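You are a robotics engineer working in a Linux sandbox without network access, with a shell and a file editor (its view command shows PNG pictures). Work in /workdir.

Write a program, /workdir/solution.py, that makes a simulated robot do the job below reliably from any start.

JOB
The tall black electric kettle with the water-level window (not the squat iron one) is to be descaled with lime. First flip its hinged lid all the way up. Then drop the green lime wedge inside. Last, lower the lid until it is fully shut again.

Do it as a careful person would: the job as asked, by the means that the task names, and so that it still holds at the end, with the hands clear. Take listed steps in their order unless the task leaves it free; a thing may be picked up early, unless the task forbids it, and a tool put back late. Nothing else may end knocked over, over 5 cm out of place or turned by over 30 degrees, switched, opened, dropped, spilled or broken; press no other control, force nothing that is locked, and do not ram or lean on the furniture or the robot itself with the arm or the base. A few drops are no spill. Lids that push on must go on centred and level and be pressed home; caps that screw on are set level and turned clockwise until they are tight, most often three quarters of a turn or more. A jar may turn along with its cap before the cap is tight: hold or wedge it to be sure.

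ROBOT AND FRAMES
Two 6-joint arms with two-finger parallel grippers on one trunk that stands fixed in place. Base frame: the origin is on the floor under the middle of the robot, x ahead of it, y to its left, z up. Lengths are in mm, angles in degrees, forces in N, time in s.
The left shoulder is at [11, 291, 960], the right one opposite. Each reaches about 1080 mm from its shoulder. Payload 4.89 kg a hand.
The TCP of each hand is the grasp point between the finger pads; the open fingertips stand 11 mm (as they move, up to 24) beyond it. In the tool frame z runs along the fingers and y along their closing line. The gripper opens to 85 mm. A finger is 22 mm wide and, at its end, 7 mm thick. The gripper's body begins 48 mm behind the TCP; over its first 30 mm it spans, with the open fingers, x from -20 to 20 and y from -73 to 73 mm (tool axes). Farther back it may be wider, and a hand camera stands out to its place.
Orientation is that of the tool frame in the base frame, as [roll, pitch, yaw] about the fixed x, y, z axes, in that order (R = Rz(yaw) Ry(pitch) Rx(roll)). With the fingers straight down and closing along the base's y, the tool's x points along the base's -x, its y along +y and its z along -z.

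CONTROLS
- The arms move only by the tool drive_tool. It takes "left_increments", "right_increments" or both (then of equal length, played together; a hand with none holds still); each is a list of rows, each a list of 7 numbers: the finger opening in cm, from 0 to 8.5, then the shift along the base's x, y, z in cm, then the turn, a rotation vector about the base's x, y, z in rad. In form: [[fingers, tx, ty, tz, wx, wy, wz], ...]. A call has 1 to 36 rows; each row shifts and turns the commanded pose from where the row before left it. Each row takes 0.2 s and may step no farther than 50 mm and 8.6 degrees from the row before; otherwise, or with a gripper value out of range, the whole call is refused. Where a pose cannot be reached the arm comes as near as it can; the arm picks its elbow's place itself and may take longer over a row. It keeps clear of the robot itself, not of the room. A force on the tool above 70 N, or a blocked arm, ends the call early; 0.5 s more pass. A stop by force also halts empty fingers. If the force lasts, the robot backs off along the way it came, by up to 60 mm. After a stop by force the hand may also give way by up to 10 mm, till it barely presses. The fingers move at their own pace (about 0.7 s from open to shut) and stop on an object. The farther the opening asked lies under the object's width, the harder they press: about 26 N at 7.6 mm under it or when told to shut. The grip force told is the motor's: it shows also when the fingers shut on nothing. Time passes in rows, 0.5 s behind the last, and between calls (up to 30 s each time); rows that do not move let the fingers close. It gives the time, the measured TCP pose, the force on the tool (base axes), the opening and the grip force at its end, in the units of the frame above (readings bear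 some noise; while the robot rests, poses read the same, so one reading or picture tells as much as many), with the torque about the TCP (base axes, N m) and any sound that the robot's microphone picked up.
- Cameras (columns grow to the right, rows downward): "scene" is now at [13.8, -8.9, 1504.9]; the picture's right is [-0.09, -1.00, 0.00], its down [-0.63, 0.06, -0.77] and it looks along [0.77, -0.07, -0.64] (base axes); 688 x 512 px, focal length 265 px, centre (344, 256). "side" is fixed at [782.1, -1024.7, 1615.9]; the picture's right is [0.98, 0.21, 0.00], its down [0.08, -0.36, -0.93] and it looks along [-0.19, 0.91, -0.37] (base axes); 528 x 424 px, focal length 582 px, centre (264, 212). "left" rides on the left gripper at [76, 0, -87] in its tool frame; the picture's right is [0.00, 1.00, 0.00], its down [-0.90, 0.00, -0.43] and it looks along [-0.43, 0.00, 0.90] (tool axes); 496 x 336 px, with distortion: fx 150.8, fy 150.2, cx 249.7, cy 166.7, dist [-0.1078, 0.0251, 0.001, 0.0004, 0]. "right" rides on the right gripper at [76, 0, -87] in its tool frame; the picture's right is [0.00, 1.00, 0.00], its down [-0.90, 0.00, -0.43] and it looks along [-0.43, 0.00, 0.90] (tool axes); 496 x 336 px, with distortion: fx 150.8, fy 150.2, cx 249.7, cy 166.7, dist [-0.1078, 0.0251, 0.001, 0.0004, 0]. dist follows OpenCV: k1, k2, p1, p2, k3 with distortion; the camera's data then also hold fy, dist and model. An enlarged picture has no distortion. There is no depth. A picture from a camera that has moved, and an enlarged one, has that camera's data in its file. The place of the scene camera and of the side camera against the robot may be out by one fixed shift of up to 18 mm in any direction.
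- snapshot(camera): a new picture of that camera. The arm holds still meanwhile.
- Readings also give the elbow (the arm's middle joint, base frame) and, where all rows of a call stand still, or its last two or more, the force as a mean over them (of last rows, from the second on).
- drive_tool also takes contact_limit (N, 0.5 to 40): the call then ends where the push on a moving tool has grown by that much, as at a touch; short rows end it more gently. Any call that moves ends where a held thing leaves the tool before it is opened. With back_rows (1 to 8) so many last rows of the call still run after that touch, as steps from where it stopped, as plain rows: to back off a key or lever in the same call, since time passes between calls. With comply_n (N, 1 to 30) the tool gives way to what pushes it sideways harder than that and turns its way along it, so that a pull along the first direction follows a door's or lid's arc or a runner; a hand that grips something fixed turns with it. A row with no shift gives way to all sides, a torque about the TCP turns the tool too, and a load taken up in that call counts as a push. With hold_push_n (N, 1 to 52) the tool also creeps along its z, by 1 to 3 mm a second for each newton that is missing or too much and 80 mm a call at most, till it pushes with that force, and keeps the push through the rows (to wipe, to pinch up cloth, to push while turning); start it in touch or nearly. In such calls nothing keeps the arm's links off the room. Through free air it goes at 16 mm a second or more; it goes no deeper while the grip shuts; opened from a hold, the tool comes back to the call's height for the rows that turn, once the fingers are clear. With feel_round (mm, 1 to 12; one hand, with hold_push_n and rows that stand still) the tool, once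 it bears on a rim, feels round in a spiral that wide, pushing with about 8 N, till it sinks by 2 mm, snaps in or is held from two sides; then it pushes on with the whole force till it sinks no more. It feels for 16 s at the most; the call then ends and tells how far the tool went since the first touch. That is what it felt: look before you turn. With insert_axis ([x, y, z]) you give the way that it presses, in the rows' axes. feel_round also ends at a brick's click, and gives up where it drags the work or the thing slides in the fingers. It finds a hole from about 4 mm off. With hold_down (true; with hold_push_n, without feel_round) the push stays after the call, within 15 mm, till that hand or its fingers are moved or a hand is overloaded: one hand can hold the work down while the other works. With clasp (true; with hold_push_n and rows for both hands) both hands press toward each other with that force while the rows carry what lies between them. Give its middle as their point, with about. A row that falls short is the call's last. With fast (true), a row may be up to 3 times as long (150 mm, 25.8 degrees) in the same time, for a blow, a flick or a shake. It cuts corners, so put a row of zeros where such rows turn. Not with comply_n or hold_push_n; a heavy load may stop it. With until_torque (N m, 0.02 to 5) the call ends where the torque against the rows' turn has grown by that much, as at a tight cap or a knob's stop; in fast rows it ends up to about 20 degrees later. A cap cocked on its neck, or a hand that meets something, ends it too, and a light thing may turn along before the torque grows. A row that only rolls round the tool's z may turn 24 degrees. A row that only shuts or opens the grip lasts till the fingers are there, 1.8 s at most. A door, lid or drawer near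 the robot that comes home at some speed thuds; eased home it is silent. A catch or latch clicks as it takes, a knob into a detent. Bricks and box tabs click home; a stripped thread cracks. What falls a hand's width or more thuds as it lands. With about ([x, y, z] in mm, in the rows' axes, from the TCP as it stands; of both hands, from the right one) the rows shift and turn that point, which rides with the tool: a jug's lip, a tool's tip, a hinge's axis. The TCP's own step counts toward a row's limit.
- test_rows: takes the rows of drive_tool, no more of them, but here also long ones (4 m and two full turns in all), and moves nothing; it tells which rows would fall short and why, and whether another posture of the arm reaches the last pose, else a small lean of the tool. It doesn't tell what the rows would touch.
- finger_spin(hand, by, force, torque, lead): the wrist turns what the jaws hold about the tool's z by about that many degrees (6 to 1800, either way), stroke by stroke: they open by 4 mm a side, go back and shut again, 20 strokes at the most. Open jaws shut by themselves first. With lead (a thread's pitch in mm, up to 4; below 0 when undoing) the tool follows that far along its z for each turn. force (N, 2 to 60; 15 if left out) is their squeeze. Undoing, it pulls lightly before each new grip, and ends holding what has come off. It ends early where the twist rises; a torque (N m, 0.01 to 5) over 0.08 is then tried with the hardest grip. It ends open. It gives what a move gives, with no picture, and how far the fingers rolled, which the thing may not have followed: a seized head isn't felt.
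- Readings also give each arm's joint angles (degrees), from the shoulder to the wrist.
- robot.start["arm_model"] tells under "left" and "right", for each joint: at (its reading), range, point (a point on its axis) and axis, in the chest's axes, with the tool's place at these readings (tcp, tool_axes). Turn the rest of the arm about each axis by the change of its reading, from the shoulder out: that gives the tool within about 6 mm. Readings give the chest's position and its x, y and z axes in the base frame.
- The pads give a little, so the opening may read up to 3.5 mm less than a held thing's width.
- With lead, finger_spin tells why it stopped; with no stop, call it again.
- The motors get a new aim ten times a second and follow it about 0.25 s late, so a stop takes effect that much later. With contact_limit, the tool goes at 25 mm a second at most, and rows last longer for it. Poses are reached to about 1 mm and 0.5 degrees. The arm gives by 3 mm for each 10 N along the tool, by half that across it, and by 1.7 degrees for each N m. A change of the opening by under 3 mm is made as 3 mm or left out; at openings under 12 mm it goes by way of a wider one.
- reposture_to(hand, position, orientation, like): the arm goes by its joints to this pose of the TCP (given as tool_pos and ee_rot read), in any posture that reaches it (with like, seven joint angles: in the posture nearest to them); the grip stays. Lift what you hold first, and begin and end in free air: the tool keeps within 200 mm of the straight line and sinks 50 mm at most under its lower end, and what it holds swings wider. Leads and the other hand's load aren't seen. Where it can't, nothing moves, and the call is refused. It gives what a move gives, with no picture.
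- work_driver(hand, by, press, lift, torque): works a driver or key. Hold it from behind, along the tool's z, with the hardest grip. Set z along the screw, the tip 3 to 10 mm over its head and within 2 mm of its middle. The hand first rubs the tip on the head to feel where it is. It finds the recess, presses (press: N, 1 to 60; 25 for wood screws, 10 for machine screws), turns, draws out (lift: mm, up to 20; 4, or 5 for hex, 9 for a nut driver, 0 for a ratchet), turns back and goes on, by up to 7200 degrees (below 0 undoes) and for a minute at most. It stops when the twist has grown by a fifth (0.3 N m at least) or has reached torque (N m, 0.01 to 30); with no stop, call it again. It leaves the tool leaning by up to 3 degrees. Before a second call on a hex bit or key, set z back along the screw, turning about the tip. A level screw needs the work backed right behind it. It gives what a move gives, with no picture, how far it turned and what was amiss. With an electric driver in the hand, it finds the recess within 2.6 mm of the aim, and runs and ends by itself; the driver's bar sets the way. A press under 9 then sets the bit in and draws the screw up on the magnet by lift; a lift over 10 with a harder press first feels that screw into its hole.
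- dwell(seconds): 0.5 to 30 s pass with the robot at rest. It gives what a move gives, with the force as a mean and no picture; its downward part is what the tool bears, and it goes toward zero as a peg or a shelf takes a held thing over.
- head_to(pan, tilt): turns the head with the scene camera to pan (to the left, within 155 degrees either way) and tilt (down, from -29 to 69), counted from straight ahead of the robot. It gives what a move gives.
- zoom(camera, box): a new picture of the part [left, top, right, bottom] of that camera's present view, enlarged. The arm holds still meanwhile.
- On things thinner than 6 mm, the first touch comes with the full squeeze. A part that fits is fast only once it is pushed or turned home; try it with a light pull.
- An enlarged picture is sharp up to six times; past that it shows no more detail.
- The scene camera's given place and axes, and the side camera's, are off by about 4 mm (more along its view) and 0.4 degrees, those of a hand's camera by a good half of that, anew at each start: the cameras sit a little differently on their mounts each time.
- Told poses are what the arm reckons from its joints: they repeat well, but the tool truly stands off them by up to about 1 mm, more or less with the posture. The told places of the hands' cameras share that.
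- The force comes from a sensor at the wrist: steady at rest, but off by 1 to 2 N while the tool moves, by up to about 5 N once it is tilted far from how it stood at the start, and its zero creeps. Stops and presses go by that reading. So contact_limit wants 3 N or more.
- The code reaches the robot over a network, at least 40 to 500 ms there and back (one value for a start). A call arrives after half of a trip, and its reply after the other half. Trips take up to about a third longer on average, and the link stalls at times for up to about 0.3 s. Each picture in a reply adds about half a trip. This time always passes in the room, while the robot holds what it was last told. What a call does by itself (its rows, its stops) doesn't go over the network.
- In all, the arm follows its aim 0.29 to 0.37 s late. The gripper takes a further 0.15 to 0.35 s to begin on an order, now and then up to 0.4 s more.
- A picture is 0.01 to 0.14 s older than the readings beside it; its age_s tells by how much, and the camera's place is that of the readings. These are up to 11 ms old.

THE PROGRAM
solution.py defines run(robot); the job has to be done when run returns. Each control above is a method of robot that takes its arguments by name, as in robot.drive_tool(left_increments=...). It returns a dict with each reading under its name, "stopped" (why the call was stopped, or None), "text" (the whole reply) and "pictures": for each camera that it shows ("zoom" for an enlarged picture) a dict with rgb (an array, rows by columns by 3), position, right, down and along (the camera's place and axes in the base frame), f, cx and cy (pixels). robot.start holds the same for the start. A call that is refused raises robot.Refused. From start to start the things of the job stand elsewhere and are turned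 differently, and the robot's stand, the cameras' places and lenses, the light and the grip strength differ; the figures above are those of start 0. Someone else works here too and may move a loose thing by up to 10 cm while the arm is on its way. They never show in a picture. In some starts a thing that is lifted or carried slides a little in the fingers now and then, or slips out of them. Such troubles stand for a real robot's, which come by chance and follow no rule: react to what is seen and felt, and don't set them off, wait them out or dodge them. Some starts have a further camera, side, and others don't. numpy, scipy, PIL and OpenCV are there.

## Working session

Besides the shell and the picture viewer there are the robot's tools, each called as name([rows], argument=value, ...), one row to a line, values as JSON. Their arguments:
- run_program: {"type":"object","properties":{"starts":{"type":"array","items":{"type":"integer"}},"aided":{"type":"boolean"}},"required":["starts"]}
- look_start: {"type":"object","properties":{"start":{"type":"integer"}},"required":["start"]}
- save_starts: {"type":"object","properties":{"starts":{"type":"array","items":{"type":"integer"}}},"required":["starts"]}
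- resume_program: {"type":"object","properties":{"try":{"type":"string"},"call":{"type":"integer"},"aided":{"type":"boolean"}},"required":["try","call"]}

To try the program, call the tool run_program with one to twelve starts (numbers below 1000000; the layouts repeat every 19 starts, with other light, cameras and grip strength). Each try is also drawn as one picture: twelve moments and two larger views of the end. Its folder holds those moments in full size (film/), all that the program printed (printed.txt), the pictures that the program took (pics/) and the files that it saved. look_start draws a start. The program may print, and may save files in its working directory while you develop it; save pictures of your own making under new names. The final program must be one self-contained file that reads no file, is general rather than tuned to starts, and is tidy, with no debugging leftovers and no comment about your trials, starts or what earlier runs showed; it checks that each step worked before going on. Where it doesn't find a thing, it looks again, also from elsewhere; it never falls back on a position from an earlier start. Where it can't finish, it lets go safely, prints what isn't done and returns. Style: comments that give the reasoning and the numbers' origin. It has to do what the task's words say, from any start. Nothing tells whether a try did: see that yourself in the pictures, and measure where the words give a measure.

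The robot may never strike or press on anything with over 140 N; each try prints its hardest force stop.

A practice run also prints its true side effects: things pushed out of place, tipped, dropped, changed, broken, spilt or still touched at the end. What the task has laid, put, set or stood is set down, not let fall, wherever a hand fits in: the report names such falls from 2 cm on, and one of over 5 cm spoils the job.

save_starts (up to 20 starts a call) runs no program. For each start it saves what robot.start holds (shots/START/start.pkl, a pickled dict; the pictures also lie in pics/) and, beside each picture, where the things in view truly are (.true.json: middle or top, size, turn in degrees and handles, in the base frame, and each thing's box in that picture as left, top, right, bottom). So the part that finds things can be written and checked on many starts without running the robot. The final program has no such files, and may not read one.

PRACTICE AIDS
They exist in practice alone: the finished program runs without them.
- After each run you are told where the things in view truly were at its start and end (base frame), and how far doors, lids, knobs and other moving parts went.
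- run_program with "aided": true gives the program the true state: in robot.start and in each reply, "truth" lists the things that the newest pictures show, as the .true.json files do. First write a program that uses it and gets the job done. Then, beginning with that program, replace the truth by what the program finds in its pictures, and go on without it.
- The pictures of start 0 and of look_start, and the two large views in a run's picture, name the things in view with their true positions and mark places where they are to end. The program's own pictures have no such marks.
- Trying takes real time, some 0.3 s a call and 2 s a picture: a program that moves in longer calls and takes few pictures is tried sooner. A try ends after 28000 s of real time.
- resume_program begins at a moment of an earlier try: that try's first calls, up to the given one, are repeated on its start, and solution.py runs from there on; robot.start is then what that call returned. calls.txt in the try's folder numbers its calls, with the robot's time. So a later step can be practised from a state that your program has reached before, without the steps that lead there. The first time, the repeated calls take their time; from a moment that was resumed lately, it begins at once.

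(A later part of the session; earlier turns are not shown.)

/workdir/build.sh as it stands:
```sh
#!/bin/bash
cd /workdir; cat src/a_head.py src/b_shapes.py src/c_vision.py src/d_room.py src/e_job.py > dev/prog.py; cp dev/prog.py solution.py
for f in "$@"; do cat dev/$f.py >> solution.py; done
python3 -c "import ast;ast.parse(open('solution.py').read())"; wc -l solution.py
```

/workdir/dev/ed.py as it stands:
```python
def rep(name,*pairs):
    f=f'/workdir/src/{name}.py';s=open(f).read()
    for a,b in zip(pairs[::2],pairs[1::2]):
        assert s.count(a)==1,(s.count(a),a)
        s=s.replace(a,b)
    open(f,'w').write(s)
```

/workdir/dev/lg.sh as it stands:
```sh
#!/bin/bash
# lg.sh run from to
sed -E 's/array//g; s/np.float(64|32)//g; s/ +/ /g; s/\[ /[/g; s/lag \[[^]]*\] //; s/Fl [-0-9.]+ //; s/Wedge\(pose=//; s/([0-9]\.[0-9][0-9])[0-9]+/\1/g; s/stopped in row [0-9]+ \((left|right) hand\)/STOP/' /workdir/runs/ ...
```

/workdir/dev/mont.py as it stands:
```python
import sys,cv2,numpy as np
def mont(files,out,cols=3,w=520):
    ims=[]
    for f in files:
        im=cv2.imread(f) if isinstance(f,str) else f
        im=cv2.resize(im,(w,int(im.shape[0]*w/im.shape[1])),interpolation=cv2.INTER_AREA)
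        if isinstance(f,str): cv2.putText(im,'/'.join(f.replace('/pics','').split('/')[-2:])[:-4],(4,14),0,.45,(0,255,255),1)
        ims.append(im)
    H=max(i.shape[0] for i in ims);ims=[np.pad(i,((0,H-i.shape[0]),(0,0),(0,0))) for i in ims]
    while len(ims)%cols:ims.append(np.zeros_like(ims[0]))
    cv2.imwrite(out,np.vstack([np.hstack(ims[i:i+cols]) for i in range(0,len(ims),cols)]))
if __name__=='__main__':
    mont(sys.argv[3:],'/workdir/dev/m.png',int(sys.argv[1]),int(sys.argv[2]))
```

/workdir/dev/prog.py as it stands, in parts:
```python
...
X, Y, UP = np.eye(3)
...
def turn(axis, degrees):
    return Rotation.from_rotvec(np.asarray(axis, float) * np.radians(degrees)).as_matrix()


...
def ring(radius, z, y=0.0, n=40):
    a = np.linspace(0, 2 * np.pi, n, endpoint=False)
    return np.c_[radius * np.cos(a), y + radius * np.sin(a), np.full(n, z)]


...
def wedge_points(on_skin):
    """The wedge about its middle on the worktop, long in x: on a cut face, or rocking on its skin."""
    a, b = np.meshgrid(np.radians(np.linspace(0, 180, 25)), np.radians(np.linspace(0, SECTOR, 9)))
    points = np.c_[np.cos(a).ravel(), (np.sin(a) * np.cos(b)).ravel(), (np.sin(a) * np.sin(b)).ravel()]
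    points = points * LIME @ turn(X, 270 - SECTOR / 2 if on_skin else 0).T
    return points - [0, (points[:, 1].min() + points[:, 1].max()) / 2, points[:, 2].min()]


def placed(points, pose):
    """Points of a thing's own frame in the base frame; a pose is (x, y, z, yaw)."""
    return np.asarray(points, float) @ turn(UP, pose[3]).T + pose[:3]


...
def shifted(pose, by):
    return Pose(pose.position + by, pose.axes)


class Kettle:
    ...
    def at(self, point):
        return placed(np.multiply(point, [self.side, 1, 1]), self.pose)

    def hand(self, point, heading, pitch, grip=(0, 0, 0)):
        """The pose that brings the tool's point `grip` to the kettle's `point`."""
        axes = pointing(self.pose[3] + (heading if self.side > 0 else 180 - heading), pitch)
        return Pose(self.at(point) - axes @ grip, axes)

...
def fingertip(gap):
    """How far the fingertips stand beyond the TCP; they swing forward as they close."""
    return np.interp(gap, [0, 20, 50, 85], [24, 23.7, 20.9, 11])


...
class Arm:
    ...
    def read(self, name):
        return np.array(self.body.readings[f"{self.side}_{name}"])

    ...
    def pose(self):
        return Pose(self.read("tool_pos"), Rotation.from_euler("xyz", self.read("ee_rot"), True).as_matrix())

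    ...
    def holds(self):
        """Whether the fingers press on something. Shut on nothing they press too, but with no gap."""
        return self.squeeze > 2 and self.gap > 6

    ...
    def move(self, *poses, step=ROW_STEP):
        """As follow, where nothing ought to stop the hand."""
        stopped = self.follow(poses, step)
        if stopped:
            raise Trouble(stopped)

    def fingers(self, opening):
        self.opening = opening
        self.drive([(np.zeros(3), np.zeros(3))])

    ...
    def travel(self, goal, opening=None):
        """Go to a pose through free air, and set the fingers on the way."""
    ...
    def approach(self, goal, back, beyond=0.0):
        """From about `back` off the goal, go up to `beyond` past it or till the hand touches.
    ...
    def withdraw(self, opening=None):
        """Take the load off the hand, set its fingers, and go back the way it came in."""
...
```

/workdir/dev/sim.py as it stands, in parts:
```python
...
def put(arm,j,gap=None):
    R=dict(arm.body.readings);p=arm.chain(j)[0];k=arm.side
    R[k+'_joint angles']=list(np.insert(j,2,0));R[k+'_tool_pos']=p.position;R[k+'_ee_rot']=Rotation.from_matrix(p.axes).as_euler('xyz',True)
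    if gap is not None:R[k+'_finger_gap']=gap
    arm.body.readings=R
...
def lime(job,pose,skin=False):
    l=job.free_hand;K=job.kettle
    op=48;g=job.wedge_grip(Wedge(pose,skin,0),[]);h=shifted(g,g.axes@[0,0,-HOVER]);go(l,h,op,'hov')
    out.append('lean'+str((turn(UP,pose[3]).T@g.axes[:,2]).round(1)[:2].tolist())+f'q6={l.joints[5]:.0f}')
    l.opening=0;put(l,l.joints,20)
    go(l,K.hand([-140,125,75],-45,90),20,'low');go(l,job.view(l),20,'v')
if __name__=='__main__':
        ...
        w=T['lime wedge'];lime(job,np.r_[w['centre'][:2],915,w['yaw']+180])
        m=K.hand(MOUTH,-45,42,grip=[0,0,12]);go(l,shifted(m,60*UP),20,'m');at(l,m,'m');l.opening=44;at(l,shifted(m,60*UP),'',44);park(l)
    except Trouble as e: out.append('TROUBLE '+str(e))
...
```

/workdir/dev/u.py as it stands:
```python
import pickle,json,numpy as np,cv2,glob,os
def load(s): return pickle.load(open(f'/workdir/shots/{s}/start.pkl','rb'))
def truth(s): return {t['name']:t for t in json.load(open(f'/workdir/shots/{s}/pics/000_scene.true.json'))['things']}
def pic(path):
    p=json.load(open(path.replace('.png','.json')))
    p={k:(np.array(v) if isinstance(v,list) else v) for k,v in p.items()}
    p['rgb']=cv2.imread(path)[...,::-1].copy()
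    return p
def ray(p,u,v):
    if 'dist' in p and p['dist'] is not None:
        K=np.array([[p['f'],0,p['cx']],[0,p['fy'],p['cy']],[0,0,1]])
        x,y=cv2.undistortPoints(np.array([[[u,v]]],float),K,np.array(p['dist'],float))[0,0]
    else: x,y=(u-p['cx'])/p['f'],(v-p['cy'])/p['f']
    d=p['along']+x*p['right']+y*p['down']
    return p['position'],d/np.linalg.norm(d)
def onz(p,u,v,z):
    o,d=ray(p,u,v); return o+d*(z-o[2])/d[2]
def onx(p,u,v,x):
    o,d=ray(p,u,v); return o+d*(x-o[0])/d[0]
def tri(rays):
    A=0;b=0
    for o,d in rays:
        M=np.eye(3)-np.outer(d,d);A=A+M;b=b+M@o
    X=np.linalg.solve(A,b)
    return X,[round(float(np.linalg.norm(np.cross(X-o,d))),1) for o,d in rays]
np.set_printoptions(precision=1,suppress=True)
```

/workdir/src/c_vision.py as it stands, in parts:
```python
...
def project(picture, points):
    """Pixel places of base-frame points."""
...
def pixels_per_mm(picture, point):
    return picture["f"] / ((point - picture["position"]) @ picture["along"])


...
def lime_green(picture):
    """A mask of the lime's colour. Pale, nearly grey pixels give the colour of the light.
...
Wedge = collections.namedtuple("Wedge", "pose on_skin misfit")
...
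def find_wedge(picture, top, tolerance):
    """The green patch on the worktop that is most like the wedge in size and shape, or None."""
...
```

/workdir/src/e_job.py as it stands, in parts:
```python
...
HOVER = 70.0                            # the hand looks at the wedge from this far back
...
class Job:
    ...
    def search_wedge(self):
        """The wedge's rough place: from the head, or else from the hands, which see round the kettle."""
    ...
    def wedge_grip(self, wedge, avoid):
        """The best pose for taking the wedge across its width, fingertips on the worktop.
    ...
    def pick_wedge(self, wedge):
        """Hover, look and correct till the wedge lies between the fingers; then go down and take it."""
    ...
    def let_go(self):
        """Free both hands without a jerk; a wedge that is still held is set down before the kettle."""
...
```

```bash
cd /workdir/dev; cat > e6.py <<'EOF'
from ed import rep
rep('d_room',
'''def hand_balls(gap):''','''def tip_corners(axes, gap):
    """The outer corners of the 22 by 7 fingertips, from the TCP, for a tool with these axes."""
    return np.array([[x, y, fingertip(gap)] for x in (-11, 11) for y in (-gap / 2 - 7, gap / 2 + 7)]) @ axes.T


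def hand_balls(gap):''')
rep('e_job',
'''(0, -15, 15, -30, 30), (0, -12, 12)):''','''(0, -15, 15, -30, 30), (0, -12, 12, -22, 22)):''',
'''            corners = np.array([[x, y, fingertip(OPENING)] for x in (-11, 11)
                                for y in (-OPENING / 2 - 7, OPENING / 2 + 7)]) @ axes.T
''','''            corners = tip_corners(axes, OPENING)
''',
'''            arm.move(shifted(arm.aim, (fingertip(20) - fingertip(OPENING) + 1) * UP))
            arm.fingers(33)
''','''            opened, closed = (tip_corners(goal.axes, gap)[:, 2].min() for gap in (OPENING, WEDGE_WIDTH))
            arm.move(shifted(arm.aim, (max(opened - closed, 0) + 1) * UP))
            arm.fingers(WEDGE_WIDTH + 11)       # five steps of the pinch end 4 under its width
''',
'''        """Close till the wedge is just firmly held: the full 26 N would crush it.

        The fingers' least step is 3 mm, and each such step adds about 6 N.
        """
        arm = self.free_hand
        while arm.squeeze < 9:
''','''        """Close till the wedge is just firmly held: the full 26 N or more could crush it.

        The fingers' least step is 3 mm, and each mm under the wedge's width adds 2 to 5 N.
        """
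        arm = self.free_hand
        while arm.squeeze < 8:
''',
'''OPENING = 48.0 ''','''WEDGE_WIDTH = 23.5                      # the gap at which the fingers first bear on the wedge
OPENING = 48.0 ''',
'''        """A pose whose camera, 320 from the kettle's axis, sees all of it below the fingers."""
        heading = 10 if arm is self.lid_hand else -55
        return self.kettle.hand(turn(UP, heading) @ [-205, 0, 300], heading, 30)
''','''        """A pose whose camera, 320 from the kettle's axis, sees all of it below the fingers.

        The two hands look from well apart. With the wedge, the hand keeps over the free worktop.
        """
        heading = 10 if arm is self.lid_hand else -35 if arm.holds() else -55
        return self.kettle.hand(turn(UP, heading) @ [-205, 0, 300], heading, 30)
''',
'''        """Low over the worktop to the kettle's foot, where a slip does no harm; then up and in."""
        arm = self.free_hand
        arm.travel(self.kettle.hand([-140, 125, 75], -45, 90))
''','''        """Low over the worktop, where a slip does no harm, to before the kettle; then up and in."""
        arm = self.free_hand
        arm.travel(self.kettle.hand(FORECOURT + 75 * UP, -45, 90))
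''',
'''self.kettle.hand([-160, 110, 0], -45, 90, grip=[0, 0, fingertip(20)]), HOVER * UP''','''self.kettle.hand(FORECOURT, -45, 90, grip=[0, 0, fingertip(WEDGE_WIDTH)]), HOVER * UP''',
'''WEDGE_WIDTH = 23.5 ''','''FORECOURT = np.array([-168.0, 118, 0])  # the free worktop between kettle, stove and front edge
WEDGE_WIDTH = 23.5 ''')
EOF
python3 e6.py; cd ..; ./build.sh hook; cd dev
python3 - <<'EOF'
s=open('sim.py').read()
s=s.replace("l.opening=0;put(l,l.joints,20)","l.opening=0;put(l,l.joints,20);l.body.readings['left_finger_force']=12")
s=s.replace("K.hand([-140,125,75],-45,90)","K.hand(FORECOURT+75*UP,-45,90)")
s=s.replace("l.opening=44;","l.opening=44;l.body.readings['left_finger_force']=0;")
open('sim.py','w').write(s)
EOF
time python3 sim.py $(seq 0 18)
```

```text
1074 solution.py
0 vr:163 vl:93 sp:22* sp[47,157] kn:36 kn[124,10] 20[110,45] 50[117,94] 90[132,140] out[137,164] [22,161] vr:129 vl:93* hov:142 lean[-0.0, 0.0]q6=-97 low:74 v:128 m:16 m[61,480] [16,474]
1 vr:163 vl:93 sp:23* sp[48,157] kn:36 kn[124,10] 20[110,45] 50[117,94] 90[133,140] out[137,164] [23,161] vr:129 vl:93* hov:122 lean[-0.0, 0.0]q6=-85 low:74 v:128 m:16 m[61,532] [16,530]
2 vr:163 vl:93 sp:22* sp[47,157] kn:36 kn[124,10] 20[110,45] 50[117,94] 90[132,140] out[137,164] [22,161] vr:129 vl:93* hov:79* lean[0.0, 0.0]q6=49 low:74 v:128 m:16 m[61,480] [16,474]
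3 vr:163 vl:93 sp:23* sp[48,157] kn:36 kn[124,10] 20[110,45] 50[117,94] 90[133,140] out[137,164] [23,161] vr:129 vl:93* hov:142 lean[0.0, -0.0]q6=99 low:74 v:128 m:16 m[61,532] [16,530]
4 vr:163 vl:93 sp:23* sp[48,157] kn:36 kn[124,10] 20[110,45] 50[117,94] 90[133,140] out[137,164] [23,161] vr:129 vl:93 hov:110 lean[-0.0, 0.0]q6=-88 low:74 v:128 m:16 m[61,460] [16,457]
5 vr:163 vl:93 sp:23* sp[48,157] kn:36 kn[124,10] 20[110,45] 50[117,94] 90[133,140] out[137,164] [23,161] vr:129 vl:93* hov:166 lean[-0.0, -0.0]q6=-45 low:74 v:128 m:16 m[61,532] [16,530]
6 vr:163 vl:93 sp:22* sp[47,157] kn:36 kn[124,10] 20[110,45] 50[117,94] 90[133,140] out[137,164] [22,161] vr:129 vl:93* hov:149 lean[-0.0, 0.0]q6=-57 low:74 v:128 m:16 m[61,444] [16,438]
7 vr:163 vl:93 sp:22* sp[47,157] kn:36 kn[124,10] 20[110,45] 50[117,94] 90[132,140] out[137,164] [22,161] vr:129 vl:93* hov:195 lean[-0.0, 0.0]q6=-41 low:74 v:128 m:16 m[61,480] [16,474]
8 vr:163 vl:93 sp:22* sp[47,157] kn:36 kn[124,10] 20[110,45] 50[117,94] 90[133,140] out[137,164] [22,161] vr:129 vl:93* hov:135 lean[-0.0, -0.0]q6=50 low:74 v:128 m:16 m[61,471] [16,468]
9 vr:163 vl:93 sp:22* sp[47,157] kn:36 kn[124,10] 20[110,45] 50[117,94] 90[132,140] out[137,164] [22,161] vr:129 vl:93 hov:100 lean[0.0, 0.0]q6=-3 low:74 v:128 m:16 m[61,433] [16,430]
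10 vr:163 vl:93 sp:22* sp[47,157] kn:36 kn[124,10] 20[110,45] 50[117,94] 90[133,140] out[137,164] [22,161] vr:129 vl:93* hov:73 lean[-0.0, 0.0]q6=66 low:74 v:128 m:16 m[61,471] [16,468]
11 vr:163 vl:93 sp:22* sp[47,157] kn:36 kn[124,10] 20[110,45] 50[117,94] 90[133,140] out[137,164] [22,161] vr:129 vl:93 hov:214 lean[-0.0, 0.0]q6=-92 low:74 v:128 m:16 m[61,509] [16,507]
12 vr:163 vl:93 sp:22* sp[47,157] kn:36 kn[124,10] 20[110,45] 50[117,94] 90[133,140] out[137,164] [22,161] vr:129 vl:93 hov:87* lean[-0.0, 0.0]q6=53 low:74 v:128 m:16 m[61,509] [16,507]
13 vr:163 vl:93 sp:22* sp[47,157] kn:36 kn[124,10] 20[110,45] 50[117,94] 90[132,140] out[137,164] [22,161] vr:129 vl:93 hov:94 lean[0.0, 0.0]q6=12 low:74 v:128 m:16 m[61,433] [16,430]
14 vr:163 vl:93 sp:23* sp[48,157] kn:36 kn[124,10] 20[110,45] 50[117,94] 90[133,140] out[137,164] [23,161] vr:129 vl:93 hov:71 lean[-0.0, 0.0]q6=-109 low:74 v:128 m:16 m[61,496] [16,493]
15 vr:163 vl:93 sp:22* sp[47,157] kn:36 kn[124,10] 20[110,45] 50[117,94] 90[133,140] out[137,164] [22,161] vr:129 vl:93* hov:129 lean[0.0, 0.0]q6=42 low:74 v:128 m:16 m[61,471] [16,468]
16 vr:163 vl:93 sp:22* sp[47,157] kn:36 kn[124,10] 20[110,45] 50[117,94] 90[133,140] out[137,164] [22,161] vr:129 vl:93* hov:76 lean[0.0, 0.0]q6=66 low:74 v:128 m:16 m[61,444] [16,438]
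17 vr:163 vl:93 sp:23* sp[48,157] kn:36 kn[124,10] 20[110,45] 50[117,94] 90[133,140] out[137,164] [23,161] vr:129 vl:93 hov:43* lean[0.3, -0.0]q6=-28 low:74 v:128 m:16 m[61,496] [16,493]
18 vr:163 vl:93 sp:22* sp[47,157] kn:36 kn[124,10] 20[110,45] 50[117,94] 90[132,140] out[137,164] [22,161] vr:129 vl:93 hov:70 lean[0.0, 0.0]q6=-6 low:74 v:128 m:16 m[61,433] [16,430]
real	0m9.371s
user	0m9.264s
sys	0m0.076s
```

```bash
cd /workdir; cat > dev/stress.py <<'EOF'


# dev stress
_drop = Job.drop_wedge
_todo = []
def _stress(self):
    if not hasattr(self, 'todo'):
        rs = np.random.RandomState(int(abs(self.kettle.pose[0] * 1000)) % 10000)
        T = [(-125, 25, 90), (-75, 100, 40), (0, 128, 0), (60, 130, 90), (-150, -30, 70), (-130, -140, 0), (-300, -100, 30), (70, 230, 100), (-110, 60, 140), (-30, 250, 20)]
        self.todo = [(*T[i], rs.choice([4, 4, 60])) for i in rs.permutation(len(T))[:5]]
        self.fails = 0
    while self.todo:
        try:
            wedge = self.search_wedge()
            if wedge is None: print('  NOT FOUND'); self.todo = []; break
            print('  seen', (wedge.pose - self.kettle.pose).round(), wedge.on_skin)
            self.pick_wedge(wedge)
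            arm = self.free_hand
            print('  got', arm.gap, arm.squeeze, 'lean', arm.pose.axes[:, 2].round(2))
            x, y, yaw, h = self.todo.pop()
            g = self.wedge_grip(Wedge(np.r_[self.kettle.at([x, y, h]), yaw], False, 0), [])
            back = g.axes @ [0, 0, -HOVER]
            arm.travel(shifted(g, back)); arm.approach(g, back); arm.withdraw(opening=OPENING)
            print('put', x, y, yaw, h)
        except Trouble as e:
            print('  trouble', e); self.let_go(); self.fails += 1
            if self.fails > 6: self.todo = []
    _drop(self)
Job.drop_wedge = _stress
EOF
./build.sh stress hook
```

```text
1103 solution.py
```

run_program(starts=[58,61,63,66,74])

```text
start 58: the program ran to its end; ended at 612 s after 346 calls; force stops 0; side effects: none; picture: runs/025_start58/film.png
truly, at the start (base frame, mm): kettle lid middle [871.0, 15.0, 1130.0], turned to -0.0 degrees (shut 0.0, open 82.0); lime wedge middle [623.0, 79.0, 928.0], turned -104.0 degrees; kettle middle [870.0, -13.0, 1029.0], turned -90.0 degrees
truly, at the end (base frame, mm): kettle lid middle [870.0, -35.0, 1187.0], turned to 82.0 degrees (shut 0.0, open 82.0); lime wedge middle [1032.0, 81.0, 928.0], turned 144.0 degrees; kettle middle [870.0, -13.0, 1029.0], turned -90.0 degrees; large front burner knob middle [446.0, 390.0, 803.0], turned to 0.0 degrees (shut 0.0, open 170.0); burner cap middle [669.0, 464.0, 924.0], turned -90.0 degrees
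truly, parts that move: kettle lid turns from 0 (shut) to 82 (open) degrees: -0 at the start, -0 to 82 on the way, 82 at the end; large front burner knob turns from 0 (shut) to 170 (open) degrees: 0 at the start, 0 to 0 on the way, 0 at the end; kettle switch turns from 0 (shut) to 14 (open) degrees: 0 at the start, 0 to 0 on the way, 0 at the end; cooker wall switch slides from 0 (shut) to 16 (open) mm: 16 at the start, 16 to 16 on the way, 16 at the end; iron kettle handle turns from -105 (shut) to 105 (open) degrees: -0 at the start, -0 to -0 on the way, -0 at the end; pan drawer slides from 0 (shut) to 400 (open) mm: 0 at the start, 0 to 0 on the way, 0 at the end
kettle at [870.3  16.4 915.6   0.6]
done: find the kettle
spout felt -0.4 mm from where it was seen
done: flip the lid up
  seen [-246.   57.    0.   74.] False
  got 23.0 10.2 lean [-0. -0. -1.]
put -30 250 20 4
  seen [-32. 248.   0. 379.] False
  got 23.0 9.9 lean [ 0. -0. -1.]
put -75 100 40 60
  seen [-94.  93.   0.  63.] True
  trouble the hand does not get down round the wedge
  seen [-94.  93.   0.  62.] True
  trouble the hand does not get down round the wedge
  seen [-94.  93.   0. 242.] True
  got 26.2 10.6 lean [-0.3 -0.4 -0.9]
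put -110 60 140 60
  seen [-187.  -49.    0.   72.] False
  got 23.0 10.6 lean [ 0. -0. -1.]
put 60 130 90 60
  seen [160.  60.   0. -38.] False
  trouble the wedge lies where the hand has no room
  seen [161.  60.   0. -38.] False
  trouble the wedge lies where the hand has no room
  seen [160.  61.   0. -38.] False
  trouble the wedge lies where the hand has no room
  seen [162.  60.   0. -39.] False
  trouble the wedge lies where the hand has no room
  seen [160.  60.   0. -39.] False
  trouble the wedge lies where the hand has no room
drop the wedge in: the wedge lies where the hand has no room
drop the wedge in: the wedge lies where the hand has no room
drop the wedge in: the wedge lies where the hand has no room
drop the wedge in: the wedge lies where the hand has no room
drop the wedge in: the wedge lies where the hand has no room
drop the wedge in: the wedge lies where the hand has no room
drop the wedge in: the wedge lies where the hand has no room
drop the wedge in: the wedge lies where the hand has no room
done: clear the hands
NOT DONE: drop the wedge in; shut the lid

start 61: the program ran to its end; ended at 508 s after 282 calls; force stops 0; side effects: none; picture: runs/025_start61/film.png
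truly, at the start (base frame, mm): kettle lid middle [870.0, -86.0, 1130.0], turned to -0.0 degrees (shut 0.0, open 82.0); lime wedge middle [682.0, 65.0, 928.0], turned -107.0 degrees; kettle middle [870.0, -114.0, 1029.0], turned -90.0 degrees
truly, at the end (base frame, mm): kettle lid middle [871.0, -87.0, 1130.0], turned to -0.0 degrees (shut 0.0, open 82.0); lime wedge middle [894.0, -106.0, 950.0], turned 120.0 degrees; kettle middle [871.0, -115.0, 1029.0], turned -90.0 degrees; burner cap middle [669.0, 364.0, 924.0], turned -90.0 degrees; large front burner knob middle [446.0, 290.0, 803.0], turned to 0.0 degrees (shut 0.0, open 170.0); kettle burner knob middle [446.0, 517.0, 803.0], turned to 0.0 degrees (shut 0.0, open 170.0)
truly, parts that move: kettle lid turns from 0 (shut) to 82 (open) degrees: -0 at the start, -0 to 82 on the way, -0 at the end; large front burner knob turns from 0 (shut) to 170 (open) degrees: 0 at the start, 0 to 0 on the way, 0 at the end; kettle burner knob turns from 0 (shut) to 170 (open) degrees: 0 at the start, 0 to 0 on the way, 0 at the end; kettle switch turns from 0 (shut) to 14 (open) degrees: 0 at the start, 0 to 0 on the way, 0 at the end; iron kettle handle turns from -105 (shut) to 105 (open) degrees: -0 at the start, -0 to -0 on the way, -0 at the end; cooker wall switch slides from 0 (shut) to 16 (open) mm: 16 at the start, 16 to 16 on the way, 16 at the end; pan drawer slides from 0 (shut) to 400 (open) mm: 0 at the start, 0 to 0 on the way, 0 at the end
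kettle at [867.9 -81.8 912.9   0. ]
done: find the kettle
spout felt +2.2 mm from where it was seen
done: flip the lid up
  seen [-190.  148.    0.   70.] False
  got 23.2 11.4 lean [-0.  0. -1.]
put -75 100 40 60
  seen [-87. 158.   0. 185.] False
  got 22.9 10.8 lean [-0.  0. -1.]
put -125 25 90 60
  seen [-142.   47.    0.  266.] True
  got 25.6 10.6 lean [ 0.2 -0.1 -1. ]
put -130 -140 0 4
  seen [-143. -143.    0.  175.] True
  got 26.8 14.4 lean [ 0.5  0.  -0.9]
put 70 230 100 60
  seen [ 54. 126.   0. -26.] False
  got 20.3 11.8 lean [ 0.5 -0.2 -0.9]
put -300 -100 30 4
drop the wedge in: stopped in row 13 (left hand): the held thing left the tool; the commanded pose is now the measured one
done: drop the wedge in
lid pressed with 16 N, a click
done: shut the lid
done: clear the hands

start 63: the program ran to its end; ended at 540 s after 263 calls; force stops 0; side effects: none; picture: runs/025_start63/film.png
truly, at the start (base frame, mm): kettle lid middle [771.0, -36.0, 1130.0], turned to -0.0 degrees (shut 0.0, open 82.0); lime wedge middle [509.0, 59.0, 928.0], turned -82.0 degrees; kettle middle [770.0, -64.0, 1029.0], turned -90.0 degrees
truly, at the end (base frame, mm): kettle lid middle [771.0, -34.0, 1130.0], turned to -0.0 degrees (shut 0.0, open 82.0); lime wedge middle [817.0, -43.0, 949.0], turned 120.0 degrees; kettle middle [770.0, -62.0, 1029.0], turned -89.0 degrees; burner cap middle [569.0, 414.0, 924.0], turned -90.0 degrees; large front burner knob middle [346.0, 340.0, 803.0], turned to 0.0 degrees (shut 0.0, open 170.0); kettle burner knob middle [346.0, 567.0, 803.0], turned to 0.0 degrees (shut 0.0, open 170.0)
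truly, parts that move: kettle lid turns from 0 (shut) to 82 (open) degrees: -0 at the start, -0 to 82 on the way, -0 at the end; large front burner knob turns from 0 (shut) to 170 (open) degrees: 0 at the start, 0 to 0 on the way, 0 at the end; kettle burner knob turns from 0 (shut) to 170 (open) degrees: 0 at the start, 0 to 0 on the way, 0 at the end; kettle switch turns from 0 (shut) to 14 (open) degrees: 0 at the start, 0 to 0 on the way, 0 at the end; iron kettle handle turns from -105 (shut) to 105 (open) degrees: -0 at the start, -0 to -0 on the way, -0 at the end; cooker wall switch slides from 0 (shut) to 16 (open) mm: 16 at the start, 16 to 16 on the way, 16 at the end; pan drawer slides from 0 (shut) to 400 (open) mm: 0 at the start, 0 to 0 on the way, 0 at the end
kettle at [767.8 -29.5 913.2   0.2]
done: find the kettle
spout felt +1.6 mm from where it was seen
done: flip the lid up
  seen [-263.   94.    0.   97.] False
  got 22.9 19.3 lean [ 0.  0. -1.]
put -300 -100 30 4
  seen [-303. -102.    0.   27.] False
  got 21.6 9.4 lean [ 0. -0. -1.]
put -150 -30 70 4
  seen [-149.  -25.    0.   69.] False
  got 18.5 8.7 lean [ 0.2 -0.1 -1. ]
put -75 100 40 4
  seen [-81. 100.   0.  32.] False
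  got 19.2 13.1 lean [ 0.4  0.3 -0.9]
put -110 60 140 4
  seen [-112.   61.    0.  -41.] False
  got 18.7 10.5 lean [ 0.2 -0.2 -1. ]
put -125 25 90 4
done: drop the wedge in
lid pressed with 18 N, a click
done: shut the lid
done: clear the hands

start 66: the program ran to its end; ended at 469 s after 277 calls; force stops 0; side effects: none; picture: runs/025_start66/film.png
truly, at the start (base frame, mm): kettle lid middle [820.0, -86.0, 1130.0], turned to -0.0 degrees (shut 0.0, open 82.0); lime wedge middle [683.0, 166.0, 928.0], turned 166.0 degrees; kettle middle [820.0, -114.0, 1029.0], turned -90.0 degrees
truly, at the end (base frame, mm): kettle lid middle [821.0, -87.0, 1130.0], turned to -0.0 degrees (shut 0.0, open 82.0); lime wedge middle [838.0, -123.0, 955.0], turned 129.0 degrees; kettle middle [821.0, -115.0, 1029.0], turned -89.0 degrees; burner cap middle [619.0, 364.0, 924.0], turned -90.0 degrees; large front burner knob middle [396.0, 290.0, 803.0], turned to 0.0 degrees (shut 0.0, open 170.0); kettle burner knob middle [396.0, 517.0, 803.0], turned to 0.0 degrees (shut 0.0, open 170.0)
truly, parts that move: kettle lid turns from 0 (shut) to 82 (open) degrees: -0 at the start, -0 to 82 on the way, -0 at the end; large front burner knob turns from 0 (shut) to 170 (open) degrees: 0 at the start, 0 to 0 on the way, 0 at the end; kettle burner knob turns from 0 (shut) to 170 (open) degrees: 0 at the start, 0 to 0 on the way, 0 at the end; kettle switch turns from 0 (shut) to 14 (open) degrees: 0 at the start, 0 to 0 on the way, 0 at the end; iron kettle handle turns from -105 (shut) to 105 (open) degrees: -0 at the start, -0 to -0 on the way, -0 at the end; cooker wall switch slides from 0 (shut) to 16 (open) mm: 16 at the start, 16 to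 16 on the way, 16 at the end; pan drawer slides from 0 (shut) to 400 (open) mm: 0 at the start, 0 to 0 on the way, 0 at the end
kettle at [817.6 -80.7 914.5  -0.1]
done: find the kettle
spout felt +1.0 mm from where it was seen
done: flip the lid up
  seen [-138.  251.    0.  -14.] False
  got 22.3 9.5 lean [-0. -0. -1.]
put -75 100 40 60
  seen [-110.  117.    0.  188.] True
  got 24.1 11.5 lean [ 0.  0. -1.]
put -30 250 20 4
  seen [-38. 250.   0. 374.] True
  got 25.5 8.3 lean [ 0. -0. -1.]
put -125 25 90 4
  seen [-130.   29.    0.  -83.] True
  trouble stopped in row 3 (left hand): the held thing left the tool; the commanded pose is now the measured one
  seen [-130.   30.    0.  275.] True
  got 24.9 13.0 lean [ 0.2 -0.  -1. ]
put -150 -30 70 4
  seen [-154.  -28.    0.  257.] True
  got 25.2 8.2 lean [ 0.2 -0.1 -1. ]
put -300 -100 30 60
done: drop the wedge in
lid pressed with 15 N, a click
done: shut the lid
done: clear the hands

start 74: the program ran to its end; ended at 553 s after 299 calls; force stops 0; side effects: none; picture: runs/025_start74/film.png
truly, at the start (base frame, mm): kettle lid middle [871.0, -36.0, 1130.0], turned to -0.0 degrees (shut 0.0, open 82.0); lime wedge middle [886.0, 109.0, 928.0], turned 142.0 degrees; kettle middle [870.0, -64.0, 1029.0], turned -90.0 degrees
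truly, at the end (base frame, mm): kettle lid middle [870.0, -37.0, 1130.0], turned to -0.0 degrees (shut 0.0, open 82.0); lime wedge middle [879.0, -24.0, 954.0], turned -26.0 degrees; kettle middle [870.0, -65.0, 1029.0], turned -89.0 degrees; large front burner knob middle [446.0, 340.0, 803.0], turned to 0.0 degrees (shut 0.0, open 170.0); burner cap middle [669.0, 414.0, 924.0], turned -90.0 degrees
truly, parts that move: kettle lid turns from 0 (shut) to 82 (open) degrees: -0 at the start, -0 to 82 on the way, -0 at the end; large front burner knob turns from 0 (shut) to 170 (open) degrees: 0 at the start, 0 to 0 on the way, 0 at the end; kettle switch turns from 0 (shut) to 14 (open) degrees: 0 at the start, 0 to 0 on the way, 0 at the end; iron kettle handle turns from -105 (shut) to 105 (open) degrees: -0 at the start, -0 to -0 on the way, -0 at the end; cooker wall switch slides from 0 (shut) to 16 (open) mm: 16 at the start, 16 to 16 on the way, 16 at the end; pan drawer slides from 0 (shut) to 400 (open) mm: 0 at the start, 0 to 0 on the way, 0 at the end
kettle at [870.  -30.1 913.6   0.8]
done: find the kettle
spout felt +1.9 mm from where it was seen
done: flip the lid up
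  seen [ 11. 140.   0. -37.] False
  got 21.6 8.4 lean [ 0.2 -0.2 -1. ]
put -110 60 140 60
  seen [-140.   55.    0.  348.] False
  got 21.6 9.4 lean [ 0.3 -0.1 -1. ]
put -130 -140 0 4
  seen [-127. -143.    0.   -5.] False
  got 20.9 18.4 lean [ 0.3 -0.  -1. ]
put -30 250 20 4
  seen [-38. 249.   0.  19.] False
  got 20.4 17.1 lean [-0. -0. -1.]
put -125 25 90 4
  seen [-125.   25.    0.   86.] False
  got 15.3 18.8 lean [ 0.4 -0.  -0.9]
put 0 128 0 4
drop the wedge in: the fingers closed on nothing
done: drop the wedge in
lid pressed with 19 N, a click
done: shut the lid
done: clear the hands
```

```bash
cd /workdir; dev/lg.sh 025_start58 '.' 'ZZZ' | awk '/pick_wedge/{n++} n==3' | head -50; echo ......;  dev/lg.sh 025_start74 '.' 'shut_lid' | awk '/pick_wedge/{n++} n>=6' | head -42
```

```text
> pick_wedge 
 = wedge_grip (([778.6, 115.1, 938.4]), [-0.12, -0.23, -0.97])
 201.5 l 21 [786.5 131.6 1006.4] F [-0.5 0.4 0.9] gap 48.3 0.1 
 ~ find_wedge ([771.7, 111. , 915.2, 58.1]), on_skin=False, misfit=(1.36))
 = wedge_grip (([777.3, 119.9, 939. ]), [-0.26, -0.42, -0.87])
 203.6 l 3 [795.7 149.3 999.6] F [-1. -0.5 1. ] gap 48.3 0.0 
 ~ find_wedge ([768.5, 103.4, 915.2, 55.2]), on_skin=False, misfit=(1.76))
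 = wedge_grip (([774.5, 112.1, 939. ]), [-0.29, -0.41, -0.87])
 205.4 l 1 [794.7 141.4 999.8] F [-0.6 0.7 0.8] gap 48.3 0.0 
 ~ find_wedge ([775.4, 100.7, 915.2, 220.7]), on_skin=False, misfit=(2.32))
 = wedge_grip (([770.3, 106.6, 946.4]), [0.24, -0.28, -0.93])
 209.0 l 10 [753.3 126.5 1011. ] F [0. 0.9 0. ] gap 48.3 0.0 
 ~ find_wedge ([773.7, 112.4, 915.2, 53.5]), on_skin=False, misfit=(1.18))
 = wedge_grip (([779.9, 120.9, 939. ]), [-0.3, -0.4, -0.87])
 212.7 l 10 [800.9 149.2 999.7] F [-1.4 0.2 1.7] gap 48.3 0.1 
 ~ find_wedge ([769.2, 103.9, 915.2, 52.5]), on_skin=False, misfit=(2.10))
 = wedge_grip (([775.6, 112.3, 939. ]), [-0.3, -0.4, -0.87])
 214.5 l 1 [797. 140. 999.8] F [-1. 0.6 1.6] gap 48.3 0.1 
 ~ find_wedge ([775.6, 101.1, 915.2, 219.8]), on_skin=False, misfit=(2.33))
 = wedge_grip (([770.5, 107.2, 946.4]), [0.24, -0.29, -0.93])
 218.1 l 10 [753.4 126.8 1011.3] F [0.5 0.1 0.6] gap 48.3 0.0 
 ~ find_wedge ([773.1, 111.6, 915.2, 55.9]), on_skin=False, misfit=(1.10))
 = wedge_grip (([779.1, 120.3, 939. ]), [-0.28, -0.41, -0.87])
 221.4 l 9 [798.6 149.7 999.7] F [-1.4 0.6 1.3] gap 48.3 0.0 
 ~ find_wedge ([769.2, 104.1, 915.2, 53.7]), on_skin=False, misfit=(1.97))
> let_go 
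> search_wedge 
> park 
 227.0 l 21 [350.2 400.2 1219.3] F [0.9 0.5 0.1] gap 48.3 0.1 
 228.0 r 1 [350.1 -399.6 1219.9] F [-0.1 0.7 -0.4] gap 85.1 0.0 
 ~ find_wedge ([785.1, 127.7, 926.8, 237.1]), on_skin=True, misfit=(2.83))
 ~ find_wedge ([783.5, 126.2, 926.8, 63.1]), on_skin=True, misfit=(1.65))
......
> pick_wedge 
 = wedge_grip (([858.3, 96.2, 948.7]), [0.27, -0.35, -0.9])
 367.2 l 24 [838.7 121.4 1011.3] F [-0.4 0.6 0.7] gap 48.0 0.0 
 ~ find_wedge ([866.1, 87.7, 915.5, 178.4]), on_skin=False, misfit=(1.07))
 372.5 l 21 [859.7 94.8 947.2] F [-0.8 -0.2 2. ] gap 48.0 0.1 STOP: the force on the tool changed 
 = approach 2.18
 373.5 l 1 [859.4 95.1 948.2] F [0. -0.4 0.8] gap 48.0 0.0 
 374.9 l 1 [859.4 95.1 948.2] F [-0.1 0.1 0.8] gap 34.9 0.0 
 376.4 l 1 [859.4 95.1 948.2] F [-0.2 -0.1 0.4] gap 32.1 0.0 
 379.2 l 1 [859.4 95.1 948.2] F [-0.2 -0.1 0.7] gap 29.3 0.2 
 381.9 l 1 [859.4 95.1 948.2] F [0. 0.1 0.7] gap 26.0 0.1 
 384.7 l 1 [859.4 95.1 948.2] F [0. 0.1 0.8] gap 23.2 0.1 
 387.4 l 1 [859.5 95.1 948.2] F [-0.4 0. 1.2] gap 19.2 0.1 
 390.2 l 1 [859.4 95.2 948.7] F [0.1 -0.1 2.1] gap 16.0 0.0 
 392.6 l 1 [859.3 95.1 950.2] F [0. -0.5 5.6] gap 13.2 2.7 
> let_go 
 394.7 l 1 [859.2 95.3 950.7] F [0.4 -0.5 2.4] gap 12.7 1.0 
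 397.0 l 8 [840.2 120.4 1012.3] F [-0.1 -0.8 -0.2] gap 12.0 0.0 
> search_wedge 
> park 
 402.6 l 24 [350.1 399.4 1220.1] F [1.5 0.2 0.2] gap 12.0 0.0 
 403.6 r 1 [349.7 -399.9 1219.9] F [-0.3 -0.3 0. ] gap 85.3 0.1 
 ~ find_wedge ([869.1, 86.3, 921.2, 191.8]), on_skin=False, misfit=(1.87))
 ~ find_wedge ([865. , 86.8, 921.2, 191.5]), on_skin=False, misfit=(0.96))
> pick_wedge 
 = wedge_grip (([853.5, 89.7, 949.2]), [0.55, -0.22, -0.8])
 412.2 l 28 [813.9 105.4 1005.3] F [0.5 -0.4 1.2] gap 48.0 0.0 
 ~ find_wedge ([867.1, 84.3, 915.5, 192.1]), on_skin=False, misfit=(0.98))
 417.6 l 21 [856.7 88.2 947.6] F [0.5 -0.4 1.2] gap 48.0 0.1 STOP: the force on the tool changed 
 = approach 3.38
 418.6 l 1 [856.7 88.3 947.6] F [0.7 -0.5 1.3] gap 48.0 0.0 
 420.0 l 1 [856.7 88.4 947.6] F [0.4 -0.4 1.5] gap 34.0 0.1 
 421.6 l 1 [856.7 88.4 947.6] F [0.4 -0.1 1.5] gap 31.2 0.0 
 424.4 l 1 [856.7 88.4 947.6] F [0.5 -0.5 1.2] gap 28.0 0.0 
 427.1 l 1 [856.7 88.4 947.6] F [0.9 -0.4 1.1] gap 25.2 0.0 
 429.9 l 1 [856.7 88.4 947.6] F [0.4 -0.3 1.1] gap 22.0 0.0 
 432.7 l 1 [856.7 88.4 947.6] F [0.5 -0.2 1.2] gap 19.2 0.0 
 435.4 l 1 [856.6 88.3 948.2] F [1.2 -1.1 3. ] gap 16.8 1.8 
 438.7 l 1 [856.6 88.1 950.3] F [0.2 -0.2 4.2] gap 15.3 4.3 
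 441.3 l 1 [856.7 87.8 950.2] F [0.9 -1.3 3.8] gap 14.4 17.3 
 443.4 l 1 [856.6 87.9 950.2] F [0.8 -1. 3.3] gap 14.4 17.3 
 445.5 l 7 [816.9 103.4 1005.1] F [0.4 -0.5 0.7] gap 14.4 17.5 
```

```bash
cd /workdir/dev; cat t4.py; cat > t9.py <<'EOF'
from t1 import *
ims=[]
fs=sorted(glob.glob('../runs/025_start58/pics/*left.png'))+sorted(glob.glob('../runs/025_start66/pics/*left.png'))
for f in fs:
    p=pic(f)
    if not(p['position'][2]<1130 and p['along'][2]<-.6): continue
    w=find_wedge(p,915,9)
    if not w: continue
    labels,_=ndimage.label(ndimage.binary_closing(lime_green(p)));c=project(p,w.pose[:3]+10*UP)
    l=labels[int(c[1]),int(c[0])];px=np.argwhere(labels==l)[:,::-1].astype(float)
    if l==0: continue
    around=ring(1,0,n=24)[:,:2].T;seen=(px@around).max(0);sc=pixels_per_mm(p,w.pose[:3]);res=[]
    im=cv2.resize(p['rgb'][...,::-1].copy(),None,fx=3,fy=3,interpolation=cv2.INTER_CUBIC)
    for sk,col in((False,(0,0,255)),(True,(255,0,0))):
        def err(v):
            e=((project(p,placed(wedge_points(sk),[v[0],v[1],915,v[2]]))@around).max(0)-seen)/sc;return e-.6*e.mean()
        r=min((optimize.least_squares(err,[*w.pose[:2],y]) for y in range(0,360,60)),key=lambda r:r.cost)
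        res.append((r.x.round().tolist(),round(float(np.sqrt(np.mean(r.fun**2))),1)))
        h=cv2.convexHull((project(p,placed(wedge_points(sk),[*r.x[:2],915,r.x[2]]))*3+1).astype(np.int32));cv2.polylines(im,[h],True,col,1)
    print(f[-22:],res)
    x,y=(c*3).astype(int);im=np.pad(im,((150,150),(150,150),(0,0)));ims.append(im[y+30:y+270,x+30:x+270])
mont(ims[1:7]+ims[-10:],'m.png',8,190)
EOF
python3 t9.py | cut -c1-120
```

```text
from t1 import *
def drawl(p,top=915,k=3,r=45):
    w=find_wedge(p,top,9)
    px=project(p,placed(wedge_points(w.on_skin),w.pose));c=px.mean(0);R=r*pixels_per_mm(p,w.pose[:3]);k=150/R
    M=np.array([[k,0,150-k*c[0]],[0,k,150-k*c[1]]])
    im=cv2.warpAffine(p['rgb'][...,::-1].copy(),M,(300,300),flags=cv2.INTER_CUBIC)
    m=cv2.warpAffine(lime_green(p).astype(np.uint8)*255,M,(300,300))>127
    cv2.drawContours(im,cv2.findContours(m.astype(np.uint8),cv2.RETR_EXTERNAL,1)[0],-1,(255,0,0),1)
    cv2.polylines(im,[cv2.convexHull(np.round((px-c)*k+150).astype(np.int32))],True,(0,0,255),1)
    cv2.putText(im,f'{w.on_skin} {w.misfit:.1f}',(4,14),0,.5,(0,255,255),1)
    return im
if __name__=='__main__':
  mont([drawl(pic(f'../runs/{f}.png')) for f in ['008_start0/pics/056_left','008_start0/pics/057_zoom','008_start0/pics/062_zoom']+[f'010_start{s}/pics/009_zoom' for s in(0,2,6,11,15,17,18)]],'m.png',5,300)
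rt58/pics/073_left.png [([619.0, 79.0, 76.0], 1.6), ([625.0, 85.0, 256.0], 3.0)]
rt58/pics/075_left.png [([620.0, 79.0, 77.0], 1.5), ([626.0, 85.0, 257.0], 3.0)]
rt58/pics/094_left.png [([605.0, 34.0, 77.0], 4.6), ([612.0, 44.0, 75.0], 4.9)]
rt58/pics/108_left.png [([839.0, 266.0, 20.0], 1.0), ([834.0, 260.0, 381.0], 2.6)]
rt58/pics/126_left.png [([882.0, 276.0, 21.0], 4.3), ([873.0, 268.0, 205.0], 4.4)]
rt58/pics/139_left.png [([772.0, 111.0, 58.0], 1.4), ([781.0, 119.0, 57.0], 1.6)]
rt58/pics/146_left.png [([774.0, 112.0, 54.0], 1.2), ([780.0, 118.0, 235.0], 1.8)]
rt58/pics/152_left.png [([773.0, 111.0, 56.0], 1.1), ([780.0, 117.0, 234.0], 1.8)]
rt58/pics/162_left.png [([772.0, 111.0, 58.0], 1.4), ([781.0, 119.0, 57.0], 1.6)]
rt58/pics/166_left.png [([774.0, 113.0, 57.0], 1.3), ([780.0, 117.0, 56.0], 1.9)]
rt58/pics/173_left.png [([773.0, 112.0, 56.0], 1.0), ([780.0, 117.0, 234.0], 1.8)]
rt58/pics/185_left.png [([778.0, 116.0, 56.0], 1.5), ([783.0, 115.0, 236.0], 1.3)]
rt58/pics/187_left.png [([778.0, 115.0, 58.0], 1.8), ([783.0, 114.0, 236.0], 1.2)]
rt58/pics/214_left.png [([679.0, -27.0, 75.0], 1.4), ([685.0, -21.0, 254.0], 3.0)]
rt58/pics/216_left.png [([679.0, -27.0, 75.0], 1.4), ([685.0, -21.0, 256.0], 2.9)]
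rt58/pics/232_left.png [([666.0, -75.0, 77.0], 5.0), ([673.0, -65.0, 74.0], 5.4)]
rt66/pics/066_left.png [([684.0, 165.0, -14.0], 1.0), ([675.0, 163.0, 165.0], 2.6)]
rt66/pics/069_left.png [([684.0, 164.0, -14.0], 0.7), ([675.0, 162.0, 346.0], 2.6)]
rt66/pics/088_left.png [([728.0, 147.0, -16.0], 5.0), ([716.0, 147.0, 165.0], 5.2)]
rt66/pics/102_left.png [([724.0, 27.0, 191.0], 1.9), ([715.0, 30.0, 9.0], 0.9)]
rt66/pics/105_left.png [([723.0, 27.0, 192.0], 1.9), ([715.0, 30.0, 189.0], 0.9)]
rt66/pics/135_left.png [([796.0, 162.0, 198.0], 2.0), ([786.0, 164.0, 16.0], 0.9)]
rt66/pics/137_left.png [([795.0, 162.0, 199.0], 2.0), ([786.0, 164.0, 17.0], 0.9)]
rt66/pics/166_left.png [([691.0, -63.0, 88.0], 1.3), ([693.0, -55.0, 268.0], 1.1)]
rt66/pics/168_left.png [([690.0, -63.0, 88.0], 1.5), ([692.0, -55.0, 87.0], 1.3)]
rt66/pics/187_left.png [([691.0, -62.0, 86.0], 1.3), ([693.0, -54.0, 266.0], 1.1)]
rt66/pics/189_left.png [([690.0, -62.0, 86.0], 1.4), ([692.0, -54.0, 266.0], 1.4)]
rt66/pics/218_left.png [([663.0, -123.0, 69.0], 1.7), ([670.0, -112.0, 246.0], 1.9)]
rt66/pics/220_left.png [([664.0, -117.0, 69.0], 1.2), ([669.0, -111.0, 68.0], 1.3)]
rt66/pics/222_left.png [([664.0, -117.0, 68.0], 1.2), ([669.0, -111.0, 68.0], 1.2)]
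rt66/pics/236_left.png [([642.0, -168.0, 67.0], 7.2), ([648.0, -158.0, 64.0], 6.8)]
rt66/pics/248_left.png [([525.0, -225.0, 31.0], 2.0), ([534.0, -225.0, 211.0], 3.4)]
rt66/pics/264_left.png [([472.0, -245.0, 28.0], 2.4), ([484.0, -243.0, 29.0], 3.1)]
```

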